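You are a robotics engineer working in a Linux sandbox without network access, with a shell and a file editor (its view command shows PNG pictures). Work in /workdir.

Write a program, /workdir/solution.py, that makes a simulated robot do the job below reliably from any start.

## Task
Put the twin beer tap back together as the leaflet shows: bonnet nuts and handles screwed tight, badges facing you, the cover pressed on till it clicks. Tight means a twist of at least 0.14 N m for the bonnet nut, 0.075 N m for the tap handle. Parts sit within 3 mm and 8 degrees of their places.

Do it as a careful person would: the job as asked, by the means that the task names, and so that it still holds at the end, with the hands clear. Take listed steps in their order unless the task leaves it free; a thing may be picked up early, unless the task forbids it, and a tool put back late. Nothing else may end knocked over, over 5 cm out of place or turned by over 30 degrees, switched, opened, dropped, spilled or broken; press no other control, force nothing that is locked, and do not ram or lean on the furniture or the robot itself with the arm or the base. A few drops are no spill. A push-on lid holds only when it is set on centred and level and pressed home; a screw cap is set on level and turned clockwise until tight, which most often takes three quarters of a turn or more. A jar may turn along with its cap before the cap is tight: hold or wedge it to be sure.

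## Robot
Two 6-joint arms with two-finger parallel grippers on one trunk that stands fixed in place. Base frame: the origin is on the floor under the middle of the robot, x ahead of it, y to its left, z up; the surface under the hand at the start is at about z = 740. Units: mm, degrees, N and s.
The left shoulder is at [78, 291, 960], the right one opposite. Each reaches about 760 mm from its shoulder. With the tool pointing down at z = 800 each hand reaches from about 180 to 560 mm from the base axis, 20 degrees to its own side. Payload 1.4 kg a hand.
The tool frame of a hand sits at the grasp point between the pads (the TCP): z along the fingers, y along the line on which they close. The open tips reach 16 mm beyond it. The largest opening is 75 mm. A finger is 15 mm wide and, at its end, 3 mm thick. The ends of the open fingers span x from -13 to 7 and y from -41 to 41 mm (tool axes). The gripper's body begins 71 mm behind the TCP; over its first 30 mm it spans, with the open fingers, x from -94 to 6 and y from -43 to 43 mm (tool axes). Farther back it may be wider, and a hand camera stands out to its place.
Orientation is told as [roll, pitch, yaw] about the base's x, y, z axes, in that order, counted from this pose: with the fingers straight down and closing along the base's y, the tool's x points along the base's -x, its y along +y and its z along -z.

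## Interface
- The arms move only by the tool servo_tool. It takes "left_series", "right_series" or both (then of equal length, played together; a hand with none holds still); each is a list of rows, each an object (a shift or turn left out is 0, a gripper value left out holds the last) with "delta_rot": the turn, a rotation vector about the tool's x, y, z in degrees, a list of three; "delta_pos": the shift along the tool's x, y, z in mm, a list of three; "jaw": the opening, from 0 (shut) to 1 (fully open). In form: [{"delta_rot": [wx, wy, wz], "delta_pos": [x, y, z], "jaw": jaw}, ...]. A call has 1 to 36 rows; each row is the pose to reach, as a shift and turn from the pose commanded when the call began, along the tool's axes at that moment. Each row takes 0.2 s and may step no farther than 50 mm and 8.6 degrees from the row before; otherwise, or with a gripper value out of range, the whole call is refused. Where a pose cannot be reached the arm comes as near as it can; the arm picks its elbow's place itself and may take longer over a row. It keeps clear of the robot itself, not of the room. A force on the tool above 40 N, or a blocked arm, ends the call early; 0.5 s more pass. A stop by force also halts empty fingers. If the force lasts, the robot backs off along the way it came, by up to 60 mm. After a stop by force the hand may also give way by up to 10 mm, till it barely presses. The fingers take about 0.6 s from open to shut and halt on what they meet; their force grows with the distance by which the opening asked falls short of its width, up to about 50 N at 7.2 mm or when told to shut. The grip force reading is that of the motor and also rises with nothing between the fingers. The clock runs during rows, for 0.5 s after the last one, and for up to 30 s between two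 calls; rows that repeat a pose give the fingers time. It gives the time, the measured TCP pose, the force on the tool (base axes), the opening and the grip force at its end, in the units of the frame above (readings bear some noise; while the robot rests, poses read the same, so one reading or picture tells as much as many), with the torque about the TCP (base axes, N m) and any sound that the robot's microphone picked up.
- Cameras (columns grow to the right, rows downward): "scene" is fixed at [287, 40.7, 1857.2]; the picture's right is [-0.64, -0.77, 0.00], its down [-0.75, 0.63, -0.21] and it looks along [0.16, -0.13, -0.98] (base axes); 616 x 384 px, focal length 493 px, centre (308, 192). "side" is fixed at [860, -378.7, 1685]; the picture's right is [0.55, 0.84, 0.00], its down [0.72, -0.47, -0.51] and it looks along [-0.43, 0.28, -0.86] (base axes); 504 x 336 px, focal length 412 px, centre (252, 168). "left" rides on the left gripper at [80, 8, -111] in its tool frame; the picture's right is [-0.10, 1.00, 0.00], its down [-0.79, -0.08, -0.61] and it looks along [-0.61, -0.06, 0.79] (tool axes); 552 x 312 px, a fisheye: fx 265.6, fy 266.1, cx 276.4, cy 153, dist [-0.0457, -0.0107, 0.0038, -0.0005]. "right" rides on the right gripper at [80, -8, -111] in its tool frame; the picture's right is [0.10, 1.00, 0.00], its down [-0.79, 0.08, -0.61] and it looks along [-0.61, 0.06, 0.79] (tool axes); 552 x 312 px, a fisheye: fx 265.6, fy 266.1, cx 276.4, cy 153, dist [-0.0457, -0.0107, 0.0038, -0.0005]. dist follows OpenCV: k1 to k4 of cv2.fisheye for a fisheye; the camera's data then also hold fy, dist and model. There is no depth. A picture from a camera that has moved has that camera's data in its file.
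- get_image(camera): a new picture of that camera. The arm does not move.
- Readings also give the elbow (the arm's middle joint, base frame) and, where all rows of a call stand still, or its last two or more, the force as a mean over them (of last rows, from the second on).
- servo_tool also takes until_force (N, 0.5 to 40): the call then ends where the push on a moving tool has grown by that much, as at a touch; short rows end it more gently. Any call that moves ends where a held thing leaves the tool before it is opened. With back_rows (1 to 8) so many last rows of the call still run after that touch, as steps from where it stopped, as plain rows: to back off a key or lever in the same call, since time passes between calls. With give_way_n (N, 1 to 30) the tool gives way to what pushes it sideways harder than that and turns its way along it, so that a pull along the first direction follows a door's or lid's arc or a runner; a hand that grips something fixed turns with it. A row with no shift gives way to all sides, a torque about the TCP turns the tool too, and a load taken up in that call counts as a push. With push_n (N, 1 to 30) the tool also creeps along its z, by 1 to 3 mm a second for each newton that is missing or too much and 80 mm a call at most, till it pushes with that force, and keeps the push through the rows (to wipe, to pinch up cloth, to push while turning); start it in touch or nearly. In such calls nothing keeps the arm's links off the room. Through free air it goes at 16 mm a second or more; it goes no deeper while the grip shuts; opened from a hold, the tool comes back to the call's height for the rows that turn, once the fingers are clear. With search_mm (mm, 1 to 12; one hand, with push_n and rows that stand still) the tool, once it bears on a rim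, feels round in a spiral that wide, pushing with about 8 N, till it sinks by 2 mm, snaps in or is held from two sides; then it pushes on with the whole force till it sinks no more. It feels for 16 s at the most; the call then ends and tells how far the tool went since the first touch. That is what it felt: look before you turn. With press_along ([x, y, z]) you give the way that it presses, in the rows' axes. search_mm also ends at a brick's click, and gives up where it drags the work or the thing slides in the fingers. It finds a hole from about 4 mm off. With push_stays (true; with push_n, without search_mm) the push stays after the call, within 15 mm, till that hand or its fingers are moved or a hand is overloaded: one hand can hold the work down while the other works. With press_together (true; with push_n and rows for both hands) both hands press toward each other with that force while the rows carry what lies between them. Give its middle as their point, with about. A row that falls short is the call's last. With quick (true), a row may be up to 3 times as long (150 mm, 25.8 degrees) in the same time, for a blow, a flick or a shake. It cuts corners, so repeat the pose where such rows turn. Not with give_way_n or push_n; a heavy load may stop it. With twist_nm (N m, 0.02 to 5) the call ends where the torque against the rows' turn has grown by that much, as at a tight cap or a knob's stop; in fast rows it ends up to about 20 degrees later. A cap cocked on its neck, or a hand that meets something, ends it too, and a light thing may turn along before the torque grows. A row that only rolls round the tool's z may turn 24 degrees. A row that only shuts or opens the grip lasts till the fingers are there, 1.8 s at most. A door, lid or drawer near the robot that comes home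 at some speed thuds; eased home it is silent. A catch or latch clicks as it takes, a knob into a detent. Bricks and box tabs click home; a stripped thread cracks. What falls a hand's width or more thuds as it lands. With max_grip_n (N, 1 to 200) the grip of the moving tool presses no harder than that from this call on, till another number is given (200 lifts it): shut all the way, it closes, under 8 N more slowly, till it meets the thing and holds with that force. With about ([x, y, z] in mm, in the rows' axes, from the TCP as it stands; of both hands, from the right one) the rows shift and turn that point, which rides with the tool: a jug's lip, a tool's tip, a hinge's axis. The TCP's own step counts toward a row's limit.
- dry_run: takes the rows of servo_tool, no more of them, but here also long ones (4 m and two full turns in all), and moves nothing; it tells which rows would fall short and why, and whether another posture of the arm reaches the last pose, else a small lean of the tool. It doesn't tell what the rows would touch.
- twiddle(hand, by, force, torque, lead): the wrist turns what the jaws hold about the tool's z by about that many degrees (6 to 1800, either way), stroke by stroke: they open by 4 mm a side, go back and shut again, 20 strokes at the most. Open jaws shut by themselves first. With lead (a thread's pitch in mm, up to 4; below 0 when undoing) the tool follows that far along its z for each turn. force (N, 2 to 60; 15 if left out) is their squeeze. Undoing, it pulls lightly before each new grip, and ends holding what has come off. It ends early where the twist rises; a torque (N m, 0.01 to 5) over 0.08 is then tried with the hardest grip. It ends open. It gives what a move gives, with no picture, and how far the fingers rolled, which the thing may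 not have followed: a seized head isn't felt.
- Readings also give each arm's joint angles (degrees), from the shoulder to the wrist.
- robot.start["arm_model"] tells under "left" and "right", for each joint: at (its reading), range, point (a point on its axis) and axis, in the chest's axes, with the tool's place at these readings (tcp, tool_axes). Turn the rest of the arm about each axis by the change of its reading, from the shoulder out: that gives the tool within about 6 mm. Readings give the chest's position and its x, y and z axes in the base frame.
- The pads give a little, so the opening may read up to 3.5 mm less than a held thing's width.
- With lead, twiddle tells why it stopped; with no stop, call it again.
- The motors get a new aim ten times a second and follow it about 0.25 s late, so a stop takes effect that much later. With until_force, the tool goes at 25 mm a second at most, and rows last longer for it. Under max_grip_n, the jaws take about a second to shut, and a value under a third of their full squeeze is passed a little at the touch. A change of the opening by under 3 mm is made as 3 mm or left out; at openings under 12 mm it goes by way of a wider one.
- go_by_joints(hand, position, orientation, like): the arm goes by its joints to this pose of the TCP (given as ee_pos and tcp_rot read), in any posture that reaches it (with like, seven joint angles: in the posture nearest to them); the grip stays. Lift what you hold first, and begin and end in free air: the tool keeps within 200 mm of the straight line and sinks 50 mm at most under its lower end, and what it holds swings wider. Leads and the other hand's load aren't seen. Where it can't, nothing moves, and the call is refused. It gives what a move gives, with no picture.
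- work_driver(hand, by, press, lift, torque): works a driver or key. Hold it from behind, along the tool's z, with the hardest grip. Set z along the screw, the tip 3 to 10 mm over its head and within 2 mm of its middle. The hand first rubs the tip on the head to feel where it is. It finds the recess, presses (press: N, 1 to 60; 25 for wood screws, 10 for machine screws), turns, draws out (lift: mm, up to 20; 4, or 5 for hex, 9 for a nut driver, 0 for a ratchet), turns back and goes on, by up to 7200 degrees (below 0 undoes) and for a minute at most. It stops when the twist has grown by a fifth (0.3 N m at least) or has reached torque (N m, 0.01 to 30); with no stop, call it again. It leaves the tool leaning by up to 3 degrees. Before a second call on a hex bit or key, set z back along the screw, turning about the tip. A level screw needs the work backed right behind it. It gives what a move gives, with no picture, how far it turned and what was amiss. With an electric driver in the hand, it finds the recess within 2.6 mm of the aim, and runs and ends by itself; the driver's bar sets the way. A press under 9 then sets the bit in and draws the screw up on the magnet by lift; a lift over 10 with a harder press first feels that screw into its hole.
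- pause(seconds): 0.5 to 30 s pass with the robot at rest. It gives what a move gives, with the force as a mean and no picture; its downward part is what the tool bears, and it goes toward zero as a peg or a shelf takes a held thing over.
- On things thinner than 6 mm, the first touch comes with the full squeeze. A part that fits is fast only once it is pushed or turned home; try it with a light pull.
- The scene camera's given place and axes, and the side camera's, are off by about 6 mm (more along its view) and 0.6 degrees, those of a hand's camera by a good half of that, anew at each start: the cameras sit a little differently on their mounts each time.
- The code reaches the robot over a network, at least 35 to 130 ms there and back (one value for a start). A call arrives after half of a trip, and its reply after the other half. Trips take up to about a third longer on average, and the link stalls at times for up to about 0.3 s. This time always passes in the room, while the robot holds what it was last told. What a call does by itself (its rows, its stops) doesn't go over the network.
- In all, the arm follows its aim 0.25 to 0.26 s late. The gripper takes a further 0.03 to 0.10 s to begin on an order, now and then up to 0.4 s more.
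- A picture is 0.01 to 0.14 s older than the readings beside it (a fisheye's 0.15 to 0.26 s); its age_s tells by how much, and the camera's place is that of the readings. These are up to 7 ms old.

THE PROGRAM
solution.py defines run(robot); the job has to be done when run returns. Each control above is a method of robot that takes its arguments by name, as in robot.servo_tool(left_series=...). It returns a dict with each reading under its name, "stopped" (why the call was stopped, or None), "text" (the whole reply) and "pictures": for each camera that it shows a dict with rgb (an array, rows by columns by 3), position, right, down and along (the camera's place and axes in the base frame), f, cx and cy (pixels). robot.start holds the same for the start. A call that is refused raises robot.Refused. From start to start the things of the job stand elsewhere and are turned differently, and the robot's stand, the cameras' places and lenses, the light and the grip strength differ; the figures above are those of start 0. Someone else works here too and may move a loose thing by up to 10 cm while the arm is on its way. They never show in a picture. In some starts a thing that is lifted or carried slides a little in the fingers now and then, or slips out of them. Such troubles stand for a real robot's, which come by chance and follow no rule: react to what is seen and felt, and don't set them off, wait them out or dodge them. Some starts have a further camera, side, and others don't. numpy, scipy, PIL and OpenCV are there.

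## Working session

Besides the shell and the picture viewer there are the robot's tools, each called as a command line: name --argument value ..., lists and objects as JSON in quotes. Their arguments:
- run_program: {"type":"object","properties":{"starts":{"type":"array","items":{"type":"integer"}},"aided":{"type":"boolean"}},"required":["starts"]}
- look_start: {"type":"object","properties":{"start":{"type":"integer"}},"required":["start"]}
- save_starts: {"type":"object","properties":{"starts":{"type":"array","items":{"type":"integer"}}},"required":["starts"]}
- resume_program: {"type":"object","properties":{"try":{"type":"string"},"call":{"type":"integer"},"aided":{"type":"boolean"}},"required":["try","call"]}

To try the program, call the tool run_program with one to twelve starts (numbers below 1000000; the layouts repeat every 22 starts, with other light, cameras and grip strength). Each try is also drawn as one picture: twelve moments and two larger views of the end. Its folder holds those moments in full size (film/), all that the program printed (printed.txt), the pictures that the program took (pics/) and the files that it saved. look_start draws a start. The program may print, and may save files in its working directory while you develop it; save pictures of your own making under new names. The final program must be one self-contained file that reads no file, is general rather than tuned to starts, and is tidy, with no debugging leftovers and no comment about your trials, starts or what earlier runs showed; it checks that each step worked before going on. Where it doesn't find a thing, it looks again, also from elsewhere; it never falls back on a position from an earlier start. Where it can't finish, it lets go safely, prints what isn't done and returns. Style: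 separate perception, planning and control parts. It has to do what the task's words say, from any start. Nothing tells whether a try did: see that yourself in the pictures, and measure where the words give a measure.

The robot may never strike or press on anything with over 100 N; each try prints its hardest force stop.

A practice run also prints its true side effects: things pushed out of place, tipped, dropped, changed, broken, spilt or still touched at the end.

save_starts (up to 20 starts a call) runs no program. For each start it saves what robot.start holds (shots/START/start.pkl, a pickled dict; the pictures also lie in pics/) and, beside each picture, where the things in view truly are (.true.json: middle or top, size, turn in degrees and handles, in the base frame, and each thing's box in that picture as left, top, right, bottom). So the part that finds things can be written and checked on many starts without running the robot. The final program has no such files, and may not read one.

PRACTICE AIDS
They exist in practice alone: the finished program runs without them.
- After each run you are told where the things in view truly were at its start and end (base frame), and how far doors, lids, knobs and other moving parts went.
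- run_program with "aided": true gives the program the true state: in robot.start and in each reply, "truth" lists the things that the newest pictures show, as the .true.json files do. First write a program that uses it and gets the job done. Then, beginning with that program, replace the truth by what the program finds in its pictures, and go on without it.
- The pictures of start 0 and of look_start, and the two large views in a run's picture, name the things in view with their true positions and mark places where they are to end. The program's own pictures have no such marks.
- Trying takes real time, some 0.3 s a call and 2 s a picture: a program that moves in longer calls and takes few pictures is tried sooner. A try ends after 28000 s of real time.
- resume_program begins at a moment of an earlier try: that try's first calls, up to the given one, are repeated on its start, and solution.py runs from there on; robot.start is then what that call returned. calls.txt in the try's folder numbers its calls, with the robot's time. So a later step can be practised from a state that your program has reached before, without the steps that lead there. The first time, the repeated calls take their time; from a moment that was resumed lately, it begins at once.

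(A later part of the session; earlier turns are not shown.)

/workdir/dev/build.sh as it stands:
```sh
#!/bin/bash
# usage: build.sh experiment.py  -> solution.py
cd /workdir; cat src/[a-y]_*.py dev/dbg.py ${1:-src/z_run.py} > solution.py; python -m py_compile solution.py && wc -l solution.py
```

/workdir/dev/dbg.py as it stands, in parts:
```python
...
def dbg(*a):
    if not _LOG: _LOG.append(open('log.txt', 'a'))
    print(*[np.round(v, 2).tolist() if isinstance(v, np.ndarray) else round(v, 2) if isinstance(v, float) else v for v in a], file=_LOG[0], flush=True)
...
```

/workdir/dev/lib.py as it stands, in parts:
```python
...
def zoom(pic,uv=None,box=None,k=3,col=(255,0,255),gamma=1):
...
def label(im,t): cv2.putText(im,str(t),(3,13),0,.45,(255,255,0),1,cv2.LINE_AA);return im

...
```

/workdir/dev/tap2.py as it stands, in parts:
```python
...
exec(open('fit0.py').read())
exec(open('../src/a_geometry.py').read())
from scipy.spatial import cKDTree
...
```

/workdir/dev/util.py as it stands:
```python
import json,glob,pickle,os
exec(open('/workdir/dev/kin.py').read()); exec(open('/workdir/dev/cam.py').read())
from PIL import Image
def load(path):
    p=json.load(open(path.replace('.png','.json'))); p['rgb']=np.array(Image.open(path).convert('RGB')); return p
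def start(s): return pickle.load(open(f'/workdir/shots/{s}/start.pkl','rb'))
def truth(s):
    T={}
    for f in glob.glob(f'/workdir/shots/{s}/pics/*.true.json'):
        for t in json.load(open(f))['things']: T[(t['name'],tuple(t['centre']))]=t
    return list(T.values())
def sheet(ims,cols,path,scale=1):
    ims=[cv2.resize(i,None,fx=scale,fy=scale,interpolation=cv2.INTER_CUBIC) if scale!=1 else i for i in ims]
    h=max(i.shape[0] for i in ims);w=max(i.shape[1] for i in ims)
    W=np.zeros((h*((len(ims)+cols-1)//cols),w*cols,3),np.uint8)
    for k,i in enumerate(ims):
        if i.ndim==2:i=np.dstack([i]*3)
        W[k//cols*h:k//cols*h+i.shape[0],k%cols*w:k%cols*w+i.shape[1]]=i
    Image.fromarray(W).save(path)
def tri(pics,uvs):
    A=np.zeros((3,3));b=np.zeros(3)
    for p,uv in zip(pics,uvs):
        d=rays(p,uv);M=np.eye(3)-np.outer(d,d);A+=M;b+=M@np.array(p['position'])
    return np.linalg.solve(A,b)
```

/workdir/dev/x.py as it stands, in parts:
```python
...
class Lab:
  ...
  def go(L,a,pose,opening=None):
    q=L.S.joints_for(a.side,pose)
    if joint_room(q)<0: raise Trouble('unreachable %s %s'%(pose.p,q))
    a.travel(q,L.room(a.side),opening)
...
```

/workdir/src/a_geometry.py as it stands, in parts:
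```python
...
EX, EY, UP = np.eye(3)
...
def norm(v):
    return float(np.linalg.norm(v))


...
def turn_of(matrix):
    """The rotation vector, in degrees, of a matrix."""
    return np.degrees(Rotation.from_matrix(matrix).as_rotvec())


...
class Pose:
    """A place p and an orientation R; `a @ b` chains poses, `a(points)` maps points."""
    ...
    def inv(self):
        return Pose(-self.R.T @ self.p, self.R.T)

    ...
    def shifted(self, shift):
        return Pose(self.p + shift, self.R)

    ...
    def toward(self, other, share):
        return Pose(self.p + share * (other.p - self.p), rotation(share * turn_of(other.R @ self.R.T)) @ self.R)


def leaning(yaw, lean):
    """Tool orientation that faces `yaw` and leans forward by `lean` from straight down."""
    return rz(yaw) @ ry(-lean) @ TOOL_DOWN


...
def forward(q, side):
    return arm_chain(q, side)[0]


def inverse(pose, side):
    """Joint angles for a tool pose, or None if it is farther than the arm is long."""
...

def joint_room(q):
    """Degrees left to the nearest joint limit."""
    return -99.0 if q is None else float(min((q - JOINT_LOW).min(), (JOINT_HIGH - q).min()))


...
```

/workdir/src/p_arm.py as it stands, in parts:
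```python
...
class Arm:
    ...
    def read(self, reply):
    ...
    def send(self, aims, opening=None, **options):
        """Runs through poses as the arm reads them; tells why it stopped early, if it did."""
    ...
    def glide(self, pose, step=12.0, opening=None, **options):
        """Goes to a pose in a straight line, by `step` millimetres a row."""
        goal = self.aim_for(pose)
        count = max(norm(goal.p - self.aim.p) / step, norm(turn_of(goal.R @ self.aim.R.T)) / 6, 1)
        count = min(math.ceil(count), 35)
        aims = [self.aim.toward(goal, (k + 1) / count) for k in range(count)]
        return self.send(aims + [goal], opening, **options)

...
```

```bash
cd /workdir; cat src/p_arm.py dev/x0.py dev/x1.py dev/lib.py dev/dbg.py dev/show.py
```

```text
# ----------------------------------------------------------------------------
# Control: one arm
# ----------------------------------------------------------------------------

class Trouble(Exception):
    """A step did not work out."""


class Arm:
    """Moves one arm to true poses, by way of the survey's estimate of its errors."""

    def __init__(self, robot, side, survey):
        self.robot, self.side, self.survey = robot, side, survey
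        self.read(robot.start)
        self.aim = self.reading
        self.load, self.lag = np.zeros((0, 4)), np.zeros(6)

    def read(self, reply):
        roll, pitch, yaw = reply[self.side + "_tcp_rot"]
        self.reply = reply
        self.reading = Pose(reply[self.side + "_ee_pos"], rz(yaw) @ ry(pitch) @ rx(roll) @ TOOL_DOWN)
        self.joints = inverse(self.reading, self.side)
        self.width = float(reply[self.side + "_grip_width"])
        self.force = np.array(reply[self.side + "_ft_force"], float)
        self.torque = np.array(reply[self.side + "_ft_torque"], float)
        self.survey.moved(self.side, self.joints)

    @property
    def pose(self):
        return self.survey.tool(self.side, self.joints)

    def balls(self, joints=None, width=None):
        """Balls round the arm, the hand and its load when the joints read like this."""
        joints = self.joints if joints is None else joints
        hand = np.concatenate([finger_balls(self.width if width is None else width), palm_balls(self.side), self.load])
        return np.concatenate([placed(hand, self.survey.tool(self.side, joints)), link_balls(joints, self.side)[1]])

    def send(self, aims, opening=None, **options):
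        """Runs through poses as the arm reads them; tells why it stopped early, if it did."""
        rows = [{"delta_pos": self.aim.inv(aim.p).tolist(), "delta_rot": turn_of(self.aim.R.T @ aim.R).tolist()}
                for aim in aims]
        if opening is not None:
            rows[0]["jaw"] = min(1.0, opening / 75.0)
        self.read(self.robot.servo_tool(**{self.side + "_series": rows}, **options))
        stopped = self.reply["stopped"] or ("out of reach" if "out of reach" in self.reply["text"] else None)
        self.aim = self.reading if stopped else aims[-1]
        trace(self, aims, opening, options)  # DBG
        return stopped

    def travel(self, goal, room, opening=None):
        """Goes through free air to the pose where the joints read `goal`."""
        hand = np.concatenate([finger_balls(max(self.width, opening or 0)), palm_balls(self.side), self.load])

        def gap_at(joints):
            links = link_balls(joints, self.side)[1]
            return room.gap(np.concatenate([placed(hand, self.survey.tool(self.side, joints)), links]))

        corners = find_path(self.joints, goal, gap_at, self.side)
        if corners is None:
            raise Trouble("there is no free way for the %s hand" % self.side)
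        aims, last = [], self.aim
        for a, b in zip(corners, corners[1:]):
            steps = [forward(joints, self.side) for joints in between(a, b, 5)]
            for pose, following in zip(steps, steps[1:] + [None]):
                if following is None or norm(following.p - last.p) > 40 or norm(turn_of(following.R @ last.R.T)) > 7.5:
                    aims.append(last := pose)
        aims.append(last)
        for first in range(0, len(aims), 36):
            if self.send(aims[first:first + 36], opening):
                raise Trouble("the %s hand was stopped on its way" % self.side)

    def aim_for(self, pose):
        joints = self.survey.joints_for(self.side, pose)
        if joint_room(joints) < -1:
            raise Trouble("the %s hand cannot reach that far" % self.side)
        return forward(joints - self.lag, self.side)

    def glide(self, pose, step=12.0, opening=None, **options):
        """Goes to a pose in a straight line, by `step` millimetres a row."""
        goal = self.aim_for(pose)
        count = max(norm(goal.p - self.aim.p) / step, norm(turn_of(goal.R @ self.aim.R.T)) / 6, 1)
        count = min(math.ceil(count), 35)
        aims = [self.aim.toward(goal, (k + 1) / count) for k in range(count)]
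        return self.send(aims + [goal], opening, **options)

    def settle(self, pose, onward=-UP, within=0.5):
        """Comes to rest at a pose, each joint arriving from the side that it will go on from."""
        goal = self.survey.joints_for(self.side, pose)
        before = self.survey.joints_for(self.side, pose.shifted(-5 * onward))
        if goal is None or before is None:
            raise Trouble("the %s hand cannot reach that far" % self.side)
        run_up = before - goal + np.array([0.7, 0, 0, 0, 1.0, 1.0])
        for _ in range(4):
            aim = goal - self.lag
            if self.send([forward(aim + share * run_up, self.side) for share in (1, 1, 0.6, 0.3, 0.1, 0, 0)]):
                raise Trouble("the %s hand met something" % self.side)
            self.lag = self.joints - aim
            if norm(self.pose.p - pose.p) < within:
                break

    def grip(self, opening, force=200):
        self.send([self.aim] * 2, opening, max_grip_n=force)

    def picture(self):
        picture = Picture(self.side, self.robot.get_image(camera=self.side)["pictures"][self.side])
        picture.joints = self.joints
        self.survey.mounts.setdefault(self.side, self.reading.inv @ picture.given)
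        self.survey.place(picture)
        for s in (1, -1):
            corners = [corner for level in FINGER_LEVELS for corner in finger_corners(level, self.width, s)]
            picture.cover(picture.tool(corners), 3)
        picture.cover(picture.tool(grid(np.linspace(-94, 8, 5), np.linspace(-60, 60, 9), -62)), 3)
        return picture

def PARK(s): return inverse(Pose((240,290*sign_of(s),1010),leaning(0,0)),s)
class Lab:
  def __init__(L,robot):
    L.robot=robot;L.S=S=Survey();L.A=A={s:Arm(robot,s,S) for s in SIDES};L.T={}
    if os.path.exists('/workdir/dev/state.pkl') and robot.start['time']>0:
        x,cov,M,known,furn,L.T=pickle.load(open('/workdir/dev/state.pkl','rb'))
        S.x,S.covariance,S.known,S.furniture=x,cov,known,furn;S.mounts={s:Pose(*m) for s,m in M.items()};return
    L.T=robot.start['truth']
    for s in SIDES: A[s].travel(PARK(s),L.room(s))
    sc=L.fixed('scene')
    S.find_tap([sc]);S.align([sc]);S.improve(sc);S.find_others([sc]+[A[s].picture() for s in SIDES]);allp=[sc]
    tap=S.pose('tap')
    for s in SIDES:
        a=A[s];sh=shoulder(s);tg=tap((-40,0,60));yaw=heading(tg-sh)
        if norm((tg-sh)[:2])>750: continue
        shots=[(a.picture(),a.width)];a.grip(24);shots.append((a.picture(),a.width));a.grip(75)
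        gm=S.mounts[s];S.mounts[s],sup=find_mount(shots,gm);dbg('mount',S.mounts[s].p-gm.p,sup)
        pics=[];bd=tap((-90,270*sign_of(s),0))
        for tg,dy,lean,dist in((bd,0,10,330),(tg,0,20,330),(tg,30,30,300),(tg,-30,35,280),(tg,0,45,260),(tg,0,10,260),(bd,0,35,250)):
            q=S.joints_for(s,view_pose(S.mounts[s],tg,heading(tg-sh)+dy,lean,dist))
            if joint_room(q)>3 and L.room(s).gap(a.balls(q))>30:
                a.travel(q,L.room(s));pics.append(a.picture())
        S.align(pics[:4])
        for p in pics:S.improve(p)
        allp+=pics
        a.travel(PARK(s),L.room(s))
    for p in allp:S.place(p)
    S.find_others(allp[::2])
    for p in allp:S.improve(p,S.known)
    dbg('before truth',S.x[42:])
    for t in L.T:
        if t['name']=='parts board':
            n=min(('left board','right board'),key=lambda n:norm(S.pose(n).p[:2]-t['centre'][:2]))
            H=np.eye(51)[S.SLOTS[n]];z=np.r_[t['centre'][:2],t['yaw']+90];K=S.covariance@H.T@np.linalg.inv(H@S.covariance@H.T+np.eye(3)*.09)
            S.x=S.x+K@(z-H@S.x);S.covariance=S.covariance-K@H@S.covariance
    dbg('x',S.x[:15],S.x[15:30],S.x[42:])
    L.save()
  def fixed(L,c):
    p=Picture(c,L.robot.get_image(camera=c)['pictures'][c]);L.S.place(p)
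    for a in L.A.values():p.cover_balls(a.balls())
    return p
  def save(L):
    S=L.S;pickle.dump((S.x,S.covariance,{s:(m.p,m.R) for s,m in S.mounts.items()},S.known,S.furniture,L.T),open('state.pkl','wb'))
  def room(L,side):
    o=L.A['left' if side=='right' else 'right'];S=L.S
    ex=[]
    for n in S.known[1:]: ex+=moved_solids(Box((25,-110,0),(55,110,86),None).solids,S.pose(n))
    return Room(S.solids()+ex,o.balls())
  def snap(L,a):
    p=a.picture();L.S.improve(p);return p
  def go(L,a,pose,opening=None):
    q=L.S.joints_for(a.side,pose)
    if joint_room(q)<0: raise Trouble('unreachable %s %s'%(pose.p,q))
    a.travel(q,L.room(a.side),opening)
  def thing(L,name,side):
    return sorted([t for t in L.T if t['name']==name],key=lambda t:-sign_of(side)*t['centre'][1])[0]
  def truth(L,name,near,cam='scene'):
    T=L.robot.get_image(camera=cam)['truth'];T=[t for t in T if t['name']==name]
    t=min(T,key=lambda t:norm(np.array(t['centre'])-near)) if T else None
    if t:dbg('TRUTH',name,t['centre'],'tap frame',L.S.pose('tap').inv(t['centre']).round(1),'yaw',t['yaw'],'tilt',t['tilt'],t['foot_top_z'])
    return t
  def pick(L,a,foot,low,size,lean=30,yaw=None,point=(0,0,11),force=200):
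    """low: height of the fingers' lowest corner above foot"""
    yaw=heading(foot-shoulder(a.side)) if yaw is None else yaw
    R=leaning(yaw,lean);pt=np.array(point,float)
    p=foot-R@pt;p[2]=foot[2]+low-min((R@[6,0,16.3])[2],(R@[-4,0,16.3])[2])
    g=Pose(p,R);L.go(a,g.shifted(UP*70),size+16);a.settle(g.shifted(UP*25));a.glide(g,6);a.grip(0,force)
    dbg('grasped',a.width);held=a.pose.inv@Pose(foot)
    a.glide(g.shifted(UP*70),8)
    return g,held
  def hover(L,a,held,target,yaw,lean,h=15):
    """tool pose that puts the held part's foot at target, upright"""
    R=leaning(yaw,lean);R=swing((R@held.R)[:,2],UP)@R
    g=Pose(target-R@held.p,R)
    L.go(a,g.shifted(UP*(h+45)));L.look(a,held);a.settle(g.shifted(UP*h));L.look(a,held);a.settle(g.shifted(UP*h),within=1)
    return g
  def look(L,a,held,r=24,hh=40):
    p=a.picture();p.cover((p.tool@held)(np.r_[circle(8)*r,circle(8)*r+UP*hh]),2);L.S.improve(p);return p
  def where(L,a,held,tag=''):
    dbg('FOOT',tag,L.S.pose('tap').inv((a.pose@held).p).round(1),'F',a.force,'|',words(a.reply))
  def push(L,a,n,search=None,rows=4,**k):
    if search:k['search_mm']=search
    r=a.send([a.aim]*rows,push_n=n,press_along=(a.aim.R.T@-UP).tolist(),**k);a.aim=a.reading;return r
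  def shot(L,a,tag):
    p=a.picture();cv2.imwrite('s_%03d_%s.png'%(len(TRACE),tag),p.rgb[...,::-1])
def run(robot):
    L=Lab(robot);S=L.S;a=L.A['right'];D=[]
    for p,yaw,lean in(((560,-200,742),10,30),((560,-200,742),50,20),((440,-190,742),-20,5)):
        R=leaning(yaw,lean);g=Pose(np.array(p)-R@[6,0,16.3],R)
        L.go(a,g.shifted(UP*80),0);a.settle(g.shifted(UP*12),within=1);D.append((inverse(a.aim,'right'),a.joints,a.force,a.torque,'free'))
        top=a.aim
        for d in (6,12,14,16,19,22,26,30,22,16,8):
            a.send([top.shifted(-UP*d)]*3);D.append((inverse(a.aim,'right'),a.joints,a.force,a.torque,d))
            dbg('P',d,a.pose((6,0,16.3)),a.force,a.torque,a.joints-inverse(a.aim,'right'))
        a.glide(g.shifted(UP*80))
    pickle.dump(D,open('d.pkl','wb'))
import os
os.environ['OMP_NUM_THREADS']='1';os.environ['OPENBLAS_NUM_THREADS']='1'
import json,glob,pickle,time,sys
from PIL import Image
VERB=[1]
def dbg(*a):
    if VERB[0]:print(*a)
for _f in sorted(glob.glob('/workdir/src/[a-y]_*.py')): exec(compile(open(_f).read(),_f,'exec'))
np.set_printoptions(suppress=True,linewidth=200,precision=2)
_u=open('/workdir/dev/util.py').read();exec(_u[_u.index('def load'):_u.index('def tri')])
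def zoom(pic,uv=None,box=None,k=3,col=(255,0,255),gamma=1):
    im=pic.rgb if gamma==1 else (255*(pic.rgb/255)**gamma).astype(np.uint8)
    x0,y0,x1,y1=[int(v) for v in box] if box is not None else (0,0,im.shape[1],im.shape[0])
    M=np.array([[k,0,-x0*k+(k-1)/2],[0,k,-y0*k+(k-1)/2]],float)
    im=cv2.warpAffine(im,M,(int((x1-x0)*k),int((y1-y0)*k)),flags=cv2.INTER_CUBIC)
    if uv is not None:
        for U,c in (uv if isinstance(uv,list) else [(uv,col)]):
            for a in U@M[:,:2].T+M[:,2]:
                if abs(a).max()<1e4: cv2.circle(im,tuple(np.round(a).astype(int)),1 if k>=3 else 0,c,-1)
    return im
def label(im,t): cv2.putText(im,str(t),(3,13),0,.45,(255,255,0),1,cv2.LINE_AA);return im

def reading(o,s):
    r=o[s+'_tcp_rot'];return Pose(o[s+'_ee_pos'],rz(r[2])@ry(r[1])@rx(r[0])@TOOL_DOWN)
def runpics(folder,s):
    d=start(s);gm={k:reading(d,k).inv@Picture(k,d['pictures'][k]).given for k in SIDES};out=[]
    for f in sorted(glob.glob(folder+'/pics/*.png')):
        n=f[:-4].split('_')[-1];p=Picture(n,load(f));p.no=int(os.path.basename(f).split('_')[0])
        if n in SIDES: p.joints=inverse(p.given@gm[n].inv,n)
        out.append(p)
    return out,gm
def blank(p,w=75):
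    for s in (1,-1): p.cover(p.tool([c for l in FINGER_LEVELS for c in finger_corners(l,w,s)]),3)
    p.cover(p.tool(grid(np.linspace(-94, 8, 5), np.linspace(-60, 60, 9), -62)), 3)


# ---- development only ----
import pickle, time, os
_LOG = []
def dbg(*a):
    if not _LOG: _LOG.append(open('log.txt', 'a'))
    print(*[np.round(v, 2).tolist() if isinstance(v, np.ndarray) else round(v, 2) if isinstance(v, float) else v for v in a], file=_LOG[0], flush=True)
TRACE = []
def words(reply):
    return ' / '.join(l for l in reply['text'].split('\n') if l.strip() and not l.startswith(('left_', 'right_', 'time', 'chest', 'left joints allow', 'right joints allow')))
def trace(arm, aims, opening, options):
    TRACE.append((arm.side, aims[-1].p, aims[-1].R, arm.joints, arm.reply[arm.side + '_joint angles'], arm.force, arm.torque, len(aims)))
    dbg('  send', arm.side[0], len(aims), 'to', arm.pose.p.round(1), 'err', (arm.reading.p - aims[-1].p).round(1), turn_of(arm.reading.R @ aims[-1].R.T).round(1), 'F', arm.force, 'T', arm.torque, 'w', arm.width, arm.reply[arm.side + '_finger_force'], options or '', words(arm.reply))
from lib import *
f=sorted(glob.glob('/workdir/runs/*'))[-1] if len(sys.argv)<2 or sys.argv[1]=='-' else glob.glob('/workdir/runs/'+sys.argv[1]+'*')[0]
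pat=sys.argv[2] if len(sys.argv)>2 else ''
class P:pass
ims=[]
for n in sorted(glob.glob(f+'/s_*%s*.png'%pat))[-18:]:
    p=P();p.rgb=np.array(Image.open(n));ims.append(label(zoom(p,None,(196,30,356,190),2,gamma=.75),os.path.basename(n)))
sheet(ims,min(6,len(ims)),'/workdir/v/a.png')
```

```bash
cd /workdir; python - <<'E'
import re
s=open('src/p_arm.py').read()
old='''        rows = [{"delta_pos": self.aim.inv(aim.p).tolist(), "delta_rot": turn_of(self.aim.R.T @ aim.R).tolist()}
                for aim in aims]
'''
new='''        count = math.ceil(max(norm(aims[0].p - self.aim.p) / 45, norm(turn_of(aims[0].R @ self.aim.R.T)) / 8))
        aims = [self.aim.toward(aims[0], k / count) for k in range(1, count)] + list(aims)
        rows = [{"delta_pos": self.aim.inv(aim.p).tolist(), "delta_rot": turn_of(self.aim.R.T @ aim.R).tolist()}
                for aim in aims]
'''
assert old in s
open('src/p_arm.py','w').write(s.replace(old,new))
E
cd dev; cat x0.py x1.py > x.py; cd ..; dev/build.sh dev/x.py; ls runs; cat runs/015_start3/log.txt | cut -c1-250
```

```text
1173 solution.py
002_start0
003_start4
004_start4
005_start0
005_start13
005_start3
006_start0
007_start0
008_start0
008_start13
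008_start3
009_start3
010_start3
011_start3
012_start3
013_start3
014_start3
015_start3
  send r 11 to [557.2, -201.3, 837.0] err [-0.1, -0.5, -1.3] [-0.2, 0.4, -0.4] F [-6.0, -0.8, 1.3] T [-0.01, 0.04, -0.01] w 0.0 39.7  
```

View /workdir/start0/pics/000_scene.png

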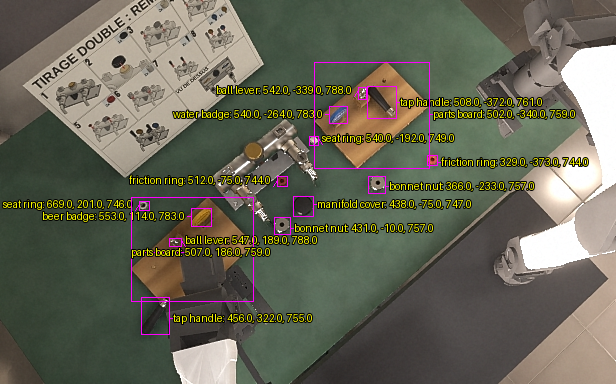

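resume_program --try "010_start3" --call 38 --aided true

```text
start 3: the program crashed; ended at 79 s after 16 calls; force stops 0; side effects: none; picture: runs/016_start3/film.png
truly, at the start (base frame, mm): seat ring middle [608.0, 162.0, 746.0], turned 105.0 degrees; ball lever middle [498.0, 267.0, 788.0], turned -91.0 degrees; friction ring middle [347.0, 169.0, 744.0], turned 82.0 degrees; beer badge middle [496.0, 192.0, 783.0], turned -91.0 degrees; seat ring middle [327.0, 22.0, 746.0], turned 138.0 degrees; ball lever middle [417.0, -335.0, 788.0], turned -115.0 degrees; friction ring middle [586.0, -77.0, 744.0], turned 100.0 degrees; water badge middle [450.0, -267.0, 783.0], turned -115.0 degrees; bonnet nut middle [365.0, 105.0, 757.0], turned 31.0 degrees; tap handle middle [303.0, 207.0, 751.0], turned -25.0 degrees; bonnet nut middle [407.0, -107.0, 757.0], turned -2.0 degrees; tap handle middle [301.0, -265.0, 756.0], turned -140.0 degrees; manifold cover middle [262.0, -84.0, 747.0], turned -165.0 degrees; parts board middle [458.0, 267.0, 759.0], turned -91.0 degrees; parts board middle [381.0, -317.0, 759.0], turned -115.0 degrees
truly, at the end (base frame, mm): seat ring middle [608.0, 162.0, 746.0], turned 105.0 degrees; ball lever middle [498.0, 267.0, 788.0], turned -91.0 degrees; friction ring middle [347.0, 169.0, 744.0], turned 82.0 degrees; beer badge middle [496.0, 192.0, 783.0], turned -91.0 degrees; seat ring middle [327.0, 22.0, 746.0], turned 138.0 degrees; ball lever middle [417.0, -335.0, 788.0], turned -115.0 degrees; friction ring middle [586.0, -77.0, 744.0], turned 100.0 degrees; water badge middle [450.0, -267.0, 783.0], turned -115.0 degrees; bonnet nut middle [365.0, 105.0, 757.0], turned 31.0 degrees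; tap handle middle [303.0, 207.0, 751.0], turned -25.0 degrees; bonnet nut middle [407.0, -107.0, 757.0], turned -2.0 degrees; tap handle middle [301.0, -265.0, 756.0], turned -140.0 degrees; manifold cover middle [262.0, -84.0, 747.0], turned -165.0 degrees; parts board middle [381.0, -317.0, 759.0], turned -115.0 degrees; parts board middle [458.0, 267.0, 759.0], turned -91.0 degrees; leaflet middle [797.0, -82.0, 873.0], turned -88.0 degrees
Traceback (most recent call last):
  File "solution.py", line 1167, in run
    L.go(a,g.shifted(UP*80),0);a.settle(g.shifted(UP*12),within=1);D.append((inverse(a.aim,'right'),a.joints,a.force,a.torque,'free'))
    ~~~~^^^^^^^^^^^^^^^^^^^^^^
  File "solution.py", line 1131, in go
    a.travel(q,L.room(a.side),opening)
    ~~~~~~~~^^^^^^^^^^^^^^^^^^^^^^^^^^
  File "solution.py", line 1009, in travel
    raise Trouble("there is no free way for the %s hand" % self.side)
<run_path>.Trouble: there is no free way for the right hand
```

```bash
cd /workdir; cat runs/016_start3/log.txt | cut -c1-220
```

```text
  send r 11 to [557.2, -201.3, 837.0] err [-0.1, -0.5, -1.3] [-0.2, 0.4, -0.4] F [-6.0, -0.8, 1.3] T [-0.01, 0.04, -0.01] w 0.0 39.7  
  send r 8 to [557.1, -202.0, 772.8] err [0.0, -1.4, 1.6] [-0.1, 0.5, -0.6] F [-1.0, 0.2, 2.1] T [-0.05, 0.07, 0.01] w 0.0 39.0  
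  send r 7 to [556.2, -200.7, 770.6] err [-0.9, -1.5, 1.1] [-0.3, 0.4, -0.8] F [0.9, 0.4, -0.1] T [0.0, 0.05, 0.0] w 0.0 39.7  
  send r 7 to [556.8, -200.0, 771.4] err [-1.2, -1.1, 1.5] [-0.5, 0.2, -0.6] F [-1.8, -1.2, 2.1] T [-0.02, 0.03, -0.03] w 0.0 39.3  
  send r 3 to [557.8, -200.6, 765.2] err [-0.1, -1.7, 1.3] [0.0, 0.2, -0.5] F [-0.2, 1.2, 2.7] T [-0.01, 0.02, -0.01] w 0.0 39.2  
P 6 [560.78, -199.92, 748.1] [-0.2, 1.2, 2.7] [-0.01, 0.02, -0.01] [-0.17, -0.12, -0.21, 0.55, 0.11, 0.28]
  send r 3 to [556.1, -200.8, 758.7] err [-1.8, -1.9, 0.8] [0.0, 0.2, -0.4] F [-2.1, -0.2, 1.9] T [0.0, 0.05, -0.02] w 0.0 39.6  
P 12 [559.05, -200.11, 741.6] [-2.1, -0.2, 1.9] [0.0, 0.05, -0.02] [-0.16, -0.37, 0.41, 0.18, 0.06, 0.2]
  send r 3 to [556.3, -200.7, 757.6] err [-1.6, -1.8, 1.7] [0.0, 0.2, -0.4] F [-1.2, 0.3, 1.6] T [-0.03, 0.04, -0.06] w 0.0 39.6  
P 14 [559.25, -200.01, 740.49] [-1.2, 0.3, 1.6] [-0.03, 0.04, -0.06] [-0.15, -0.45, 0.31, 0.36, 0.07, 0.2]
  send r 3 to [556.2, -201.2, 756.1] err [-1.7, -2.3, 2.2] [0.0, 0.2, -0.5] F [-3.3, 0.3, 3.6] T [-0.05, 0.05, -0.05] w 0.0 39.6  
P 16 [559.14, -200.52, 738.99] [-3.3, 0.3, 3.6] [-0.05, 0.05, -0.05] [-0.2, -0.55, 0.37, 0.4, 0.09, 0.25]
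  send r 3 to [556.3, -200.6, 755.2] err [-1.6, -1.7, 4.3] [-0.0, 0.4, -0.4] F [-8.7, -0.9, 10.6] T [-0.07, 0.03, -0.04] w 0.0 39.2  
P 19 [559.17, -199.93, 738.09] [-8.7, -0.9, 10.6] [-0.07, 0.03, -0.04] [-0.14, -0.69, -0.03, 1.14, 0.07, 0.21]
  send r 3 to [555.8, -200.4, 754.2] err [-2.1, -1.5, 6.3] [-0.1, 0.5, -0.4] F [-9.7, -1.9, 16.0] T [-0.05, 0.04, -0.02] w 0.0 39.7  
P 22 [558.64, -199.73, 737.09] [-9.7, -1.9, 16.0] [-0.05, 0.04, -0.02] [-0.11, -0.99, -0.05, 1.56, 0.09, 0.24]
  send r 3 to [555.3, -200.6, 752.8] err [-2.6, -1.7, 8.9] [-0.1, 0.6, -0.4] F [-13.6, -2.6, 23.7] T [-0.08, 0.1, -0.04] w 0.0 39.6  
P 26 [558.1, -199.94, 735.69] [-13.6, -2.6, 23.7] [-0.08, 0.1, -0.04] [-0.12, -1.39, -0.03, 2.04, 0.08, 0.23]
  send r 3 to [555.5, -200.7, 751.9] err [-2.4, -1.8, 12.0] [-0.1, 0.7, -0.4] F [-13.1, -3.0, 29.5] T [-0.15, 0.18, -0.05] w 0.0 39.2  
P 30 [558.26, -200.04, 734.79] [-13.1, -3.0, 29.5] [-0.15, 0.18, -0.05] [-0.14, -1.74, -0.27, 2.73, 0.08, 0.22]
  send r 3 to [555.7, -201.2, 754.2] err [-2.2, -2.4, 6.3] [-0.1, 0.5, -0.4] F [-6.3, -0.7, 15.8] T [-0.12, 0.09, -0.04] w 0.0 39.4  
P 22 [558.53, -200.62, 737.09] [-6.3, -0.7, 15.8] [-0.12, 0.09, -0.04] [-0.21, -1.04, 0.05, 1.51, 0.03, 0.15]
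  send r 3 to [556.3, -200.9, 756.0] err [-1.6, -2.1, 2.1] [-0.0, 0.3, -0.4] F [1.8, 0.8, 6.4] T [-0.09, 0.16, -0.03] w 0.0 39.2  
P 16 [559.2, -200.31, 738.89] [1.8, 0.8, 6.4] [-0.09, 0.16, -0.03] [-0.19, -0.46, 0.18, 0.6, 0.05, 0.17]
  send r 3 to [555.5, -199.4, 760.7] err [-2.4, -0.5, -1.2] [0.0, 0.1, -0.3] F [4.8, 1.0, -2.2] T [0.02, -0.01, -0.03] w 0.0 39.0  
P 8 [558.5, -198.7, 743.6] [4.8, 1.0, -2.2] [0.02, -0.01, -0.03] [0.01, -0.22, 0.71, -0.37, 0.1, 0.26]
  send r 8 to [556.6, -199.7, 835.5] err [-2.0, -0.4, -2.1] [-0.1, 0.0, -0.0] F [-0.3, -0.3, -2.7] T [0.01, -0.04, 0.0] w 0.0 38.9  
```

```bash
cd /workdir/dev; cat > t5.py <<'E'
from lib import *
import ast,re
R=leaning(10,30);q0=inverse(Pose((557,-200,756),R),'right')
def jac(q,side):
    p=forward(q,side);J=[]
    for e in np.eye(6):
        n=forward(q+1e-3*e,side);J.append(np.r_[(n.p-p.p)*1e-3,np.radians(turn_of(n.R@p.R.T))]/np.radians(1e-3))
    return np.array(J).T
J=jac(q0,'right');T=[];Dq=[]
for l in open('../runs/016_start3/log.txt'):
    if l.startswith('P '):
        v=[ast.literal_eval(x) for x in re.findall(r'\[.*?\]',l)]
        T.append(J.T@np.r_[v[1],v[2]]);Dq.append(v[3]);print(T[-1],v[3])
T=np.array(T);Dq=np.array(Dq)
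for k in range(6):
    c=np.polyfit(Dq[:,k],T[:,k],1);print(k,c,'Nm/rad',c[0]*57.3,np.std(np.polyval(c,Dq[:,k])-T[:,k]))
print(q0)
E
python t5.py; sed -n 39,60p ../runs/016_start3/calls.txt | cut -c1-200
```

```text
[ 0.61 -1.3  -0.77 -0.21 -0.19  0.06] [-0.17, -0.12, -0.21, 0.55, 0.11, 0.28]
[ 0.09 -0.45  0.29  0.38 -0.03  0.03] [-0.16, -0.37, 0.41, 0.18, 0.06, 0.2]
[ 0.21 -0.51  0.01  0.17 -0.04  0.06] [-0.15, -0.45, 0.31, 0.36, 0.07, 0.2]
[ 0.43 -1.05  0.22  0.49 -0.09  0.06] [-0.2, -0.55, 0.37, 0.4, 0.09, 0.25]
[ 0.38 -3.34  0.28  1.18 -0.05  0.03] [-0.14, -0.69, -0.03, 1.14, 0.07, 0.21]
[ 0.01 -5.73 -0.82  1.01  0.06 -0.01] [-0.11, -0.99, -0.05, 1.56, 0.09, 0.24]
[ 0.03 -8.6  -1.48  1.36  0.08 -0.  ] [-0.12, -1.39, -0.03, 2.04, 0.08, 0.23]
[ -0.23 -11.42  -3.21   0.88   0.21  -0.04] [-0.14, -1.74, -0.27, 2.73, 0.08, 0.22]
[ 0.24 -6.29 -2.05  0.27  0.03  0.  ] [-0.21, -1.04, 0.05, 1.51, 0.03, 0.15]
[ 0.19 -3.33 -2.39 -0.79 -0.    0.02] [-0.19, -0.46, 0.18, 0.6, 0.05, 0.17]
[-0.01  0.06 -1.23 -0.96 -0.01  0.04] [0.01, -0.22, 0.71, -0.37, 0.1, 0.26]
0 [-1.9 -0.1] Nm/rad -108.62501795454308 0.19717008508131076
1 [7.17 1.41] Nm/rad 410.74263645203075 0.9702584266677496
2 [ 1.56 -1.22] Nm/rad 89.48377460836497 1.0416162792563783
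3 [ 0.59 -0.23] Nm/rad 33.77210398546449 0.5145282864185475
4 [-1.21  0.09] Nm/rad -69.6137140519816 0.09419133369082225
5 [ 0.26 -0.04] Nm/rad 15.104844964582616 0.03140971163027187
[11.51 49.16 90.13 10.72 90.76  1.31]
39 56.6 s servo_tool
40 58.9 s servo_tool
41 60.9 s servo_tool
42 63.0 s servo_tool
43 64.2 s servo_tool
44 65.5 s servo_tool
45 66.7 s servo_tool
46 67.9 s servo_tool
47 69.2 s servo_tool
48 70.4 s servo_tool
49 71.7 s servo_tool
50 72.9 s servo_tool
51 74.2 s servo_tool
52 75.4 s servo_tool
53 76.6 s servo_tool
54 78.9 s servo_tool
```

```bash
cd /workdir; python - <<'E'
s=open('src/a_geometry.py').read()
old='def joint_room(q):'
new='''def jacobian(q, side, point):
    """How a point that rides with the tool moves (mm) and how the tool turns (degrees) for each joint's degree."""
    pose = forward(q, side)
    nudged = [forward(q + 0.01 * axis, side) for axis in np.eye(6)]
    return np.array([np.r_[n(point) - pose(point), turn_of(n.R @ pose.R.T)] for n in nudged]).T / 0.01


def joint_room(q):'''
open('src/a_geometry.py','w').write(s.replace(old,new))
E
cat > dev/x1.py <<'E'
K=np.array([400,400,400,25,25,25.])
def bend(a,q,pt,F):
    J=jacobian(q,a.side,pt)[:3]*1e-3*180/np.pi
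    return np.degrees(J.T@F/K)
def run(robot):
    L=Lab(robot);S=L.S;a=L.A['right'];D=[];pt=np.array([6,0,16.3])
    for p,yaw,lean in(((560,-200,741),10,30),((560,-230,741),40,25)):
        R=leaning(yaw,lean);g=Pose(np.array(p)-R@pt,R)
        L.go(a,g.shifted(UP*80),0);a.glide(g.shifted(UP*12));a.glide(g.shifted(-UP),3)
        q=a.joints.copy()
        for F in ((0,0,8),(0,0,16),(0,0,24),(0,0,16),(6,0,16),(0,0,16),(-6,0,16),(0,0,16),(0,6,16),(0,0,16),(0,-6,16),(0,0,16),(0,0,8),(0,0,0)):
            F=np.array(F,float);c=q-bend(a,q,pt,F)
            a.send([forward(c,a.side)]*4);D.append((c,a.joints,a.force,a.torque,F))
            dbg('P',F,a.pose(pt),a.force,a.torque,a.joints-c)
        a.glide(g.shifted(UP*80))
    pickle.dump(D,open('d.pkl','wb'))
E
cat > dev/go.sh <<'E'
#!/bin/bash
cd /workdir/dev; cat x0.py ${1:-x1.py} > x.py; cd ..; dev/build.sh dev/x.py
E
chmod +x dev/go.sh; dev/go.sh
```

```text
1185 solution.py
```

resume_program --try "010_start3" --call 38 --aided true

```text
start 3: the program crashed; ended at 83 s after 18 calls; force stops 0; side effects: none; picture: runs/017_start3/film.png
truly, at the start (base frame, mm): seat ring middle [608.0, 162.0, 746.0], turned 105.0 degrees; ball lever middle [498.0, 267.0, 788.0], turned -91.0 degrees; friction ring middle [347.0, 169.0, 744.0], turned 82.0 degrees; beer badge middle [496.0, 192.0, 783.0], turned -91.0 degrees; seat ring middle [327.0, 22.0, 746.0], turned 138.0 degrees; ball lever middle [417.0, -335.0, 788.0], turned -115.0 degrees; friction ring middle [586.0, -77.0, 744.0], turned 100.0 degrees; water badge middle [450.0, -267.0, 783.0], turned -115.0 degrees; bonnet nut middle [365.0, 105.0, 757.0], turned 31.0 degrees; tap handle middle [303.0, 207.0, 751.0], turned -25.0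 degrees; bonnet nut middle [407.0, -107.0, 757.0], turned -2.0 degrees; tap handle middle [301.0, -265.0, 756.0], turned -140.0 degrees; manifold cover middle [262.0, -84.0, 747.0], turned -165.0 degrees; parts board middle [458.0, 267.0, 759.0], turned -91.0 degrees; parts board middle [381.0, -317.0, 759.0], turned -115.0 degrees
truly, at the end (base frame, mm): seat ring middle [608.0, 162.0, 746.0], turned 105.0 degrees; ball lever middle [498.0, 267.0, 788.0], turned -91.0 degrees; friction ring middle [347.0, 169.0, 744.0], turned 82.0 degrees; beer badge middle [496.0, 192.0, 783.0], turned -91.0 degrees; seat ring middle [327.0, 22.0, 746.0], turned 138.0 degrees; ball lever middle [417.0, -335.0, 788.0], turned -115.0 degrees; friction ring middle [586.0, -77.0, 744.0], turned 100.0 degrees; water badge middle [450.0, -267.0, 783.0], turned -115.0 degrees; bonnet nut middle [365.0, 105.0, 757.0], turned 31.0 degrees; tap handle middle [303.0, 207.0, 751.0], turned -25.0 degrees; bonnet nut middle [407.0, -107.0, 757.0], turned -2.0 degrees; tap handle middle [301.0, -265.0, 756.0], turned -140.0 degrees; manifold cover middle [262.0, -84.0, 747.0], turned -165.0 degrees; parts board middle [381.0, -317.0, 759.0], turned -115.0 degrees; parts board middle [458.0, 267.0, 759.0], turned -91.0 degrees; leaflet middle [797.0, -82.0, 873.0], turned -88.0 degrees
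Traceback (most recent call last):
  File "solution.py", line 1178, in run
    L.go(a,g.shifted(UP*80),0);a.glide(g.shifted(UP*12));a.glide(g.shifted(-UP),3)
    ~~~~^^^^^^^^^^^^^^^^^^^^^^
  File "solution.py", line 1138, in go
    a.travel(q,L.room(a.side),opening)
    ~~~~~~~~^^^^^^^^^^^^^^^^^^^^^^^^^^
  File "solution.py", line 1016, in travel
    raise Trouble("there is no free way for the %s hand" % self.side)
<run_path>.Trouble: there is no free way for the right hand
```

```bash
cd /workdir; grep '^P' $(ls -d runs/* | tail -1)/log.txt | cut -c1-220
```

```text
P [0.0, 0.0, 8.0] [555.66, -203.75, 738.52] [-2.7, -1.2, 4.8] [0.0, -0.05, -0.01] [-0.14, -0.29, -0.27, -1.11, -0.01, 0.07]
P [0.0, 0.0, 16.0] [554.87, -204.04, 737.32] [-1.4, 0.0, 10.8] [-0.03, 0.05, 0.0] [-0.27, -0.73, -0.6, -2.72, -0.35, 0.06]
P [0.0, 0.0, 24.0] [552.89, -204.04, 735.42] [1.2, 0.9, 17.9] [0.0, 0.1, -0.02] [-0.23, -1.27, -0.53, -4.62, -0.42, 0.01]
P [0.0, 0.0, 16.0] [554.54, -203.21, 737.32] [1.2, 0.5, 10.6] [0.03, 0.01, -0.02] [-0.17, -1.05, 0.24, -3.74, -0.34, 0.06]
P [6.0, 0.0, 16.0] [552.1, -202.6, 735.92] [3.6, 0.6, 11.8] [-0.03, -0.01, 0.0] [-0.18, -1.04, -0.35, -6.27, 0.04, -0.09]
P [0.0, 0.0, 16.0] [554.64, -202.56, 736.92] [-4.7, -1.1, 10.5] [0.0, 0.04, 0.04] [-0.05, -0.61, -0.77, -2.57, -0.2, 0.16]
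P [-6.0, 0.0, 16.0] [555.81, -203.76, 737.71] [-4.7, -0.7, 11.3] [-0.02, 0.02, 0.0] [-0.12, -0.49, -0.47, 0.62, -0.68, 0.33]
P [0.0, 0.0, 16.0] [554.34, -202.45, 736.61] [1.5, 0.1, 13.7] [0.02, 0.15, 0.0] [-0.04, -0.62, -0.67, -2.66, -0.24, 0.08]
P [0.0, 6.0, 16.0] [554.96, -205.65, 736.32] [-1.4, 3.2, 12.6] [-0.05, 0.07, 0.01] [0.16, -0.67, -0.58, -3.56, -2.32, 0.73]
P [0.0, 0.0, 16.0] [554.84, -203.35, 737.12] [0.6, 0.1, 11.8] [-0.01, 0.02, 0.04] [-0.11, -0.8, -0.32, -3.12, -0.07, 0.2]
P [0.0, -6.0, 16.0] [554.21, -199.38, 737.41] [-2.7, -3.2, 8.8] [-0.05, 0.0, -0.01] [-0.23, -0.9, 0.01, -2.8, 2.0, -0.47]
P [0.0, 0.0, 16.0] [554.52, -201.43, 737.53] [-1.3, -1.1, 7.3] [0.01, 0.02, 0.02] [0.18, -0.96, -0.04, -3.44, 0.13, 0.18]
P [0.0, 0.0, 8.0] [555.45, -201.92, 738.92] [1.7, 1.2, 2.6] [0.02, 0.06, 0.02] [0.1, -0.49, 0.13, -1.61, 0.11, 0.1]
P [0.0, 0.0, 0.0] [556.58, -203.11, 740.52] [0.2, 0.4, -1.5] [-0.02, -0.01, -0.03] [-0.05, -0.21, 0.75, -0.33, 0.17, 0.13]
```

```bash
cd /workdir/dev; cat util.py | head -30; python - <<'E'
from lib import *
for r in ('009_start3','010_start3'):
    D=pickle.load(open('../runs/%s/d.pkl'%r,'rb'))
    print(r,len(D))
    for d in D: print([getattr(v,'shape',v) if not isinstance(v,dict) else list(v) for v in d] if not isinstance(d,dict) else list(d))
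E
cat t4.py; ls ../runs/010_start3 | head -40; ls ../runs/008_start13 ../runs/008_start13/pics | head -60
```

```text
import json,glob,pickle,os
exec(open('/workdir/dev/kin.py').read()); exec(open('/workdir/dev/cam.py').read())
from PIL import Image
def load(path):
    p=json.load(open(path.replace('.png','.json'))); p['rgb']=np.array(Image.open(path).convert('RGB')); return p
def start(s): return pickle.load(open(f'/workdir/shots/{s}/start.pkl','rb'))
def truth(s):
    T={}
    for f in glob.glob(f'/workdir/shots/{s}/pics/*.true.json'):
        for t in json.load(open(f))['things']: T[(t['name'],tuple(t['centre']))]=t
    return list(T.values())
def sheet(ims,cols,path,scale=1):
    ims=[cv2.resize(i,None,fx=scale,fy=scale,interpolation=cv2.INTER_CUBIC) if scale!=1 else i for i in ims]
    h=max(i.shape[0] for i in ims);w=max(i.shape[1] for i in ims)
    W=np.zeros((h*((len(ims)+cols-1)//cols),w*cols,3),np.uint8)
    for k,i in enumerate(ims):
        if i.ndim==2:i=np.dstack([i]*3)
        W[k//cols*h:k//cols*h+i.shape[0],k%cols*w:k%cols*w+i.shape[1]]=i
    Image.fromarray(W).save(path)
def tri(pics,uvs):
    A=np.zeros((3,3));b=np.zeros(3)
    for p,uv in zip(pics,uvs):
        d=rays(p,uv);M=np.eye(3)-np.outer(d,d);A+=M;b+=M@np.array(p['position'])
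    return np.linalg.solve(A,b)
009_start3 18
['manifold cover', 'own', (312, 552, 3), None, (3,), (3, 3)]
['manifold cover', 'other', (312, 552, 3), (2,), (3,), (3, 3)]
['manifold cover', 'other', (312, 552, 3), (2,), (3,), (3, 3)]
['seat ring', 'own', (312, 552, 3), None, (3,), (3, 3)]
['seat ring', 'other', (312, 552, 3), (2,), (3,), (3, 3)]
['seat ring', 'other', (312, 552, 3), (2,), (3,), (3, 3)]
['ball lever', 'own', (312, 552, 3), None, (3,), (3, 3)]
['ball lever', 'other', (312, 552, 3), (2,), (3,), (3, 3)]
['ball lever', 'other', (312, 552, 3), (2,), (3,), (3, 3)]
['friction ring', 'own', (312, 552, 3), None, (3,), (3, 3)]
['friction ring', 'other', (312, 552, 3), (2,), (3,), (3, 3)]
['friction ring', 'other', (312, 552, 3), (2,), (3,), (3, 3)]
['bonnet nut', 'own', (312, 552, 3), None, (3,), (3, 3)]
['bonnet nut', 'other', (312, 552, 3), (2,), (3,), (3, 3)]
['bonnet nut', 'other', (312, 552, 3), (2,), (3,), (3, 3)]
['beer badge', 'own', (312, 552, 3), None, (3,), (3, 3)]
['beer badge', 'other', (312, 552, 3), (2,), (3,), (3, 3)]
['beer badge', 'other', (312, 552, 3), (2,), (3,), (3, 3)]
010_start3 9
['ball lever', 'own', (312, 552, 3), None, (3,), (3, 3)]
['ball lever', 'other', (312, 552, 3), (2,), (3,), (3, 3)]
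['ball lever', 'other', (312, 552, 3), (2,), (3,), (3, 3)]
['bonnet nut', 'own', (312, 552, 3), None, (3,), (3, 3)]
['bonnet nut', 'other', (312, 552, 3), (2,), (3,), (3, 3)]
['bonnet nut', 'other', (312, 552, 3), (2,), (3,), (3, 3)]
['beer badge', 'own', (312, 552, 3), None, (3,), (3, 3)]
['beer badge', 'other', (312, 552, 3), (2,), (3,), (3, 3)]
['beer badge', 'other', (312, 552, 3), (2,), (3,), (3, 3)]
from lib import *
P,gm=runpics('../runs/009_start3',3);N={p.no:p for p in P}
S=Survey();S.mounts=dict(gm);sc=N[3]
for s,k in(('left',4),('right',5)):
    q=N[k].joints;t,b=link_balls(q,s);sc.cover_balls(np.r_[b,placed(np.r_[palm_balls(s),finger_balls(75)],t)])
t0=time.time()
S.find_tap([sc]);S.align([sc]);S.improve(sc);S.find_others([sc]);allp=[sc]
for s,a,b,ks in(('left',7,9,(12,14,16,19,21,24)),('right',27,30,(32,34,37,39,42,44))):
    S.mounts[s],sup=find_mount([(N[a],75),(N[b],24)],gm[s]);print(S.mounts[s].p-gm[s].p,sup)
    pics=[N[k] for k in ks]
    for p in pics:S.place(p);blank(p)
    S.align(pics[:4]);print(time.time()-t0)
    for p in pics:S.improve(p)
    allp+=pics;print(S.x[S.SLOTS[s]],S.x[42:])
for p in allp:S.place(p)
S.find_others(allp[::2]);print(time.time()-t0)
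for p in allp:S.improve(p,S.known)
print(S.x[:15],S.x[15:30],S.x[42:],np.sqrt(np.diag(S.covariance))[42:],time.time()-t0,sep='\n')
for p in allp:S.place(p)
sheet([zoom(p,[(p.pixels(S.pose(n)(S.SHAPES[n].edges(S.pose(n),p.camera.p)[0])),(255,0,255)) for n in S.known],k=1.2)*cv2.resize(.6+.4*p.free,None,fx=1.2,fy=1.2)[:int(p.rgb.shape[0]*1.2),:int(p.rgb.shape[1]*1.2),None] for p in allp[:1]+allp[2::3]+allp[6:7]],3,'../v/a.png')
calls.txt
d.pkl
film
film.png
log.txt
pics
printed.txt
solution.py
state.pkl
../runs/008_start13:
calls.txt
film
film.png
log.txt
pics
printed.txt
solution.py

../runs/008_start13/pics:
000_left.json
000_left.png
000_right.json
000_right.png
000_scene.json
000_scene.png
000_side.json
000_side.png
```

```bash
cd /workdir/dev; python - <<'E'
from lib import *
class P:pass
ims=[]
for r,ks in (('009_start3',(0,3,9)),('010_start3',(0,3,6))):
    D=pickle.load(open('../runs/%s/d.pkl'%r,'rb'))
    for k in ks:
        p=P();p.rgb=D[k][2];ims.append(label(zoom(p,None,(206,40,346,210),3,gamma=.75),D[k][0]))
sheet(ims,3,'../v/a.png')
E
```

```text
(no output)
```

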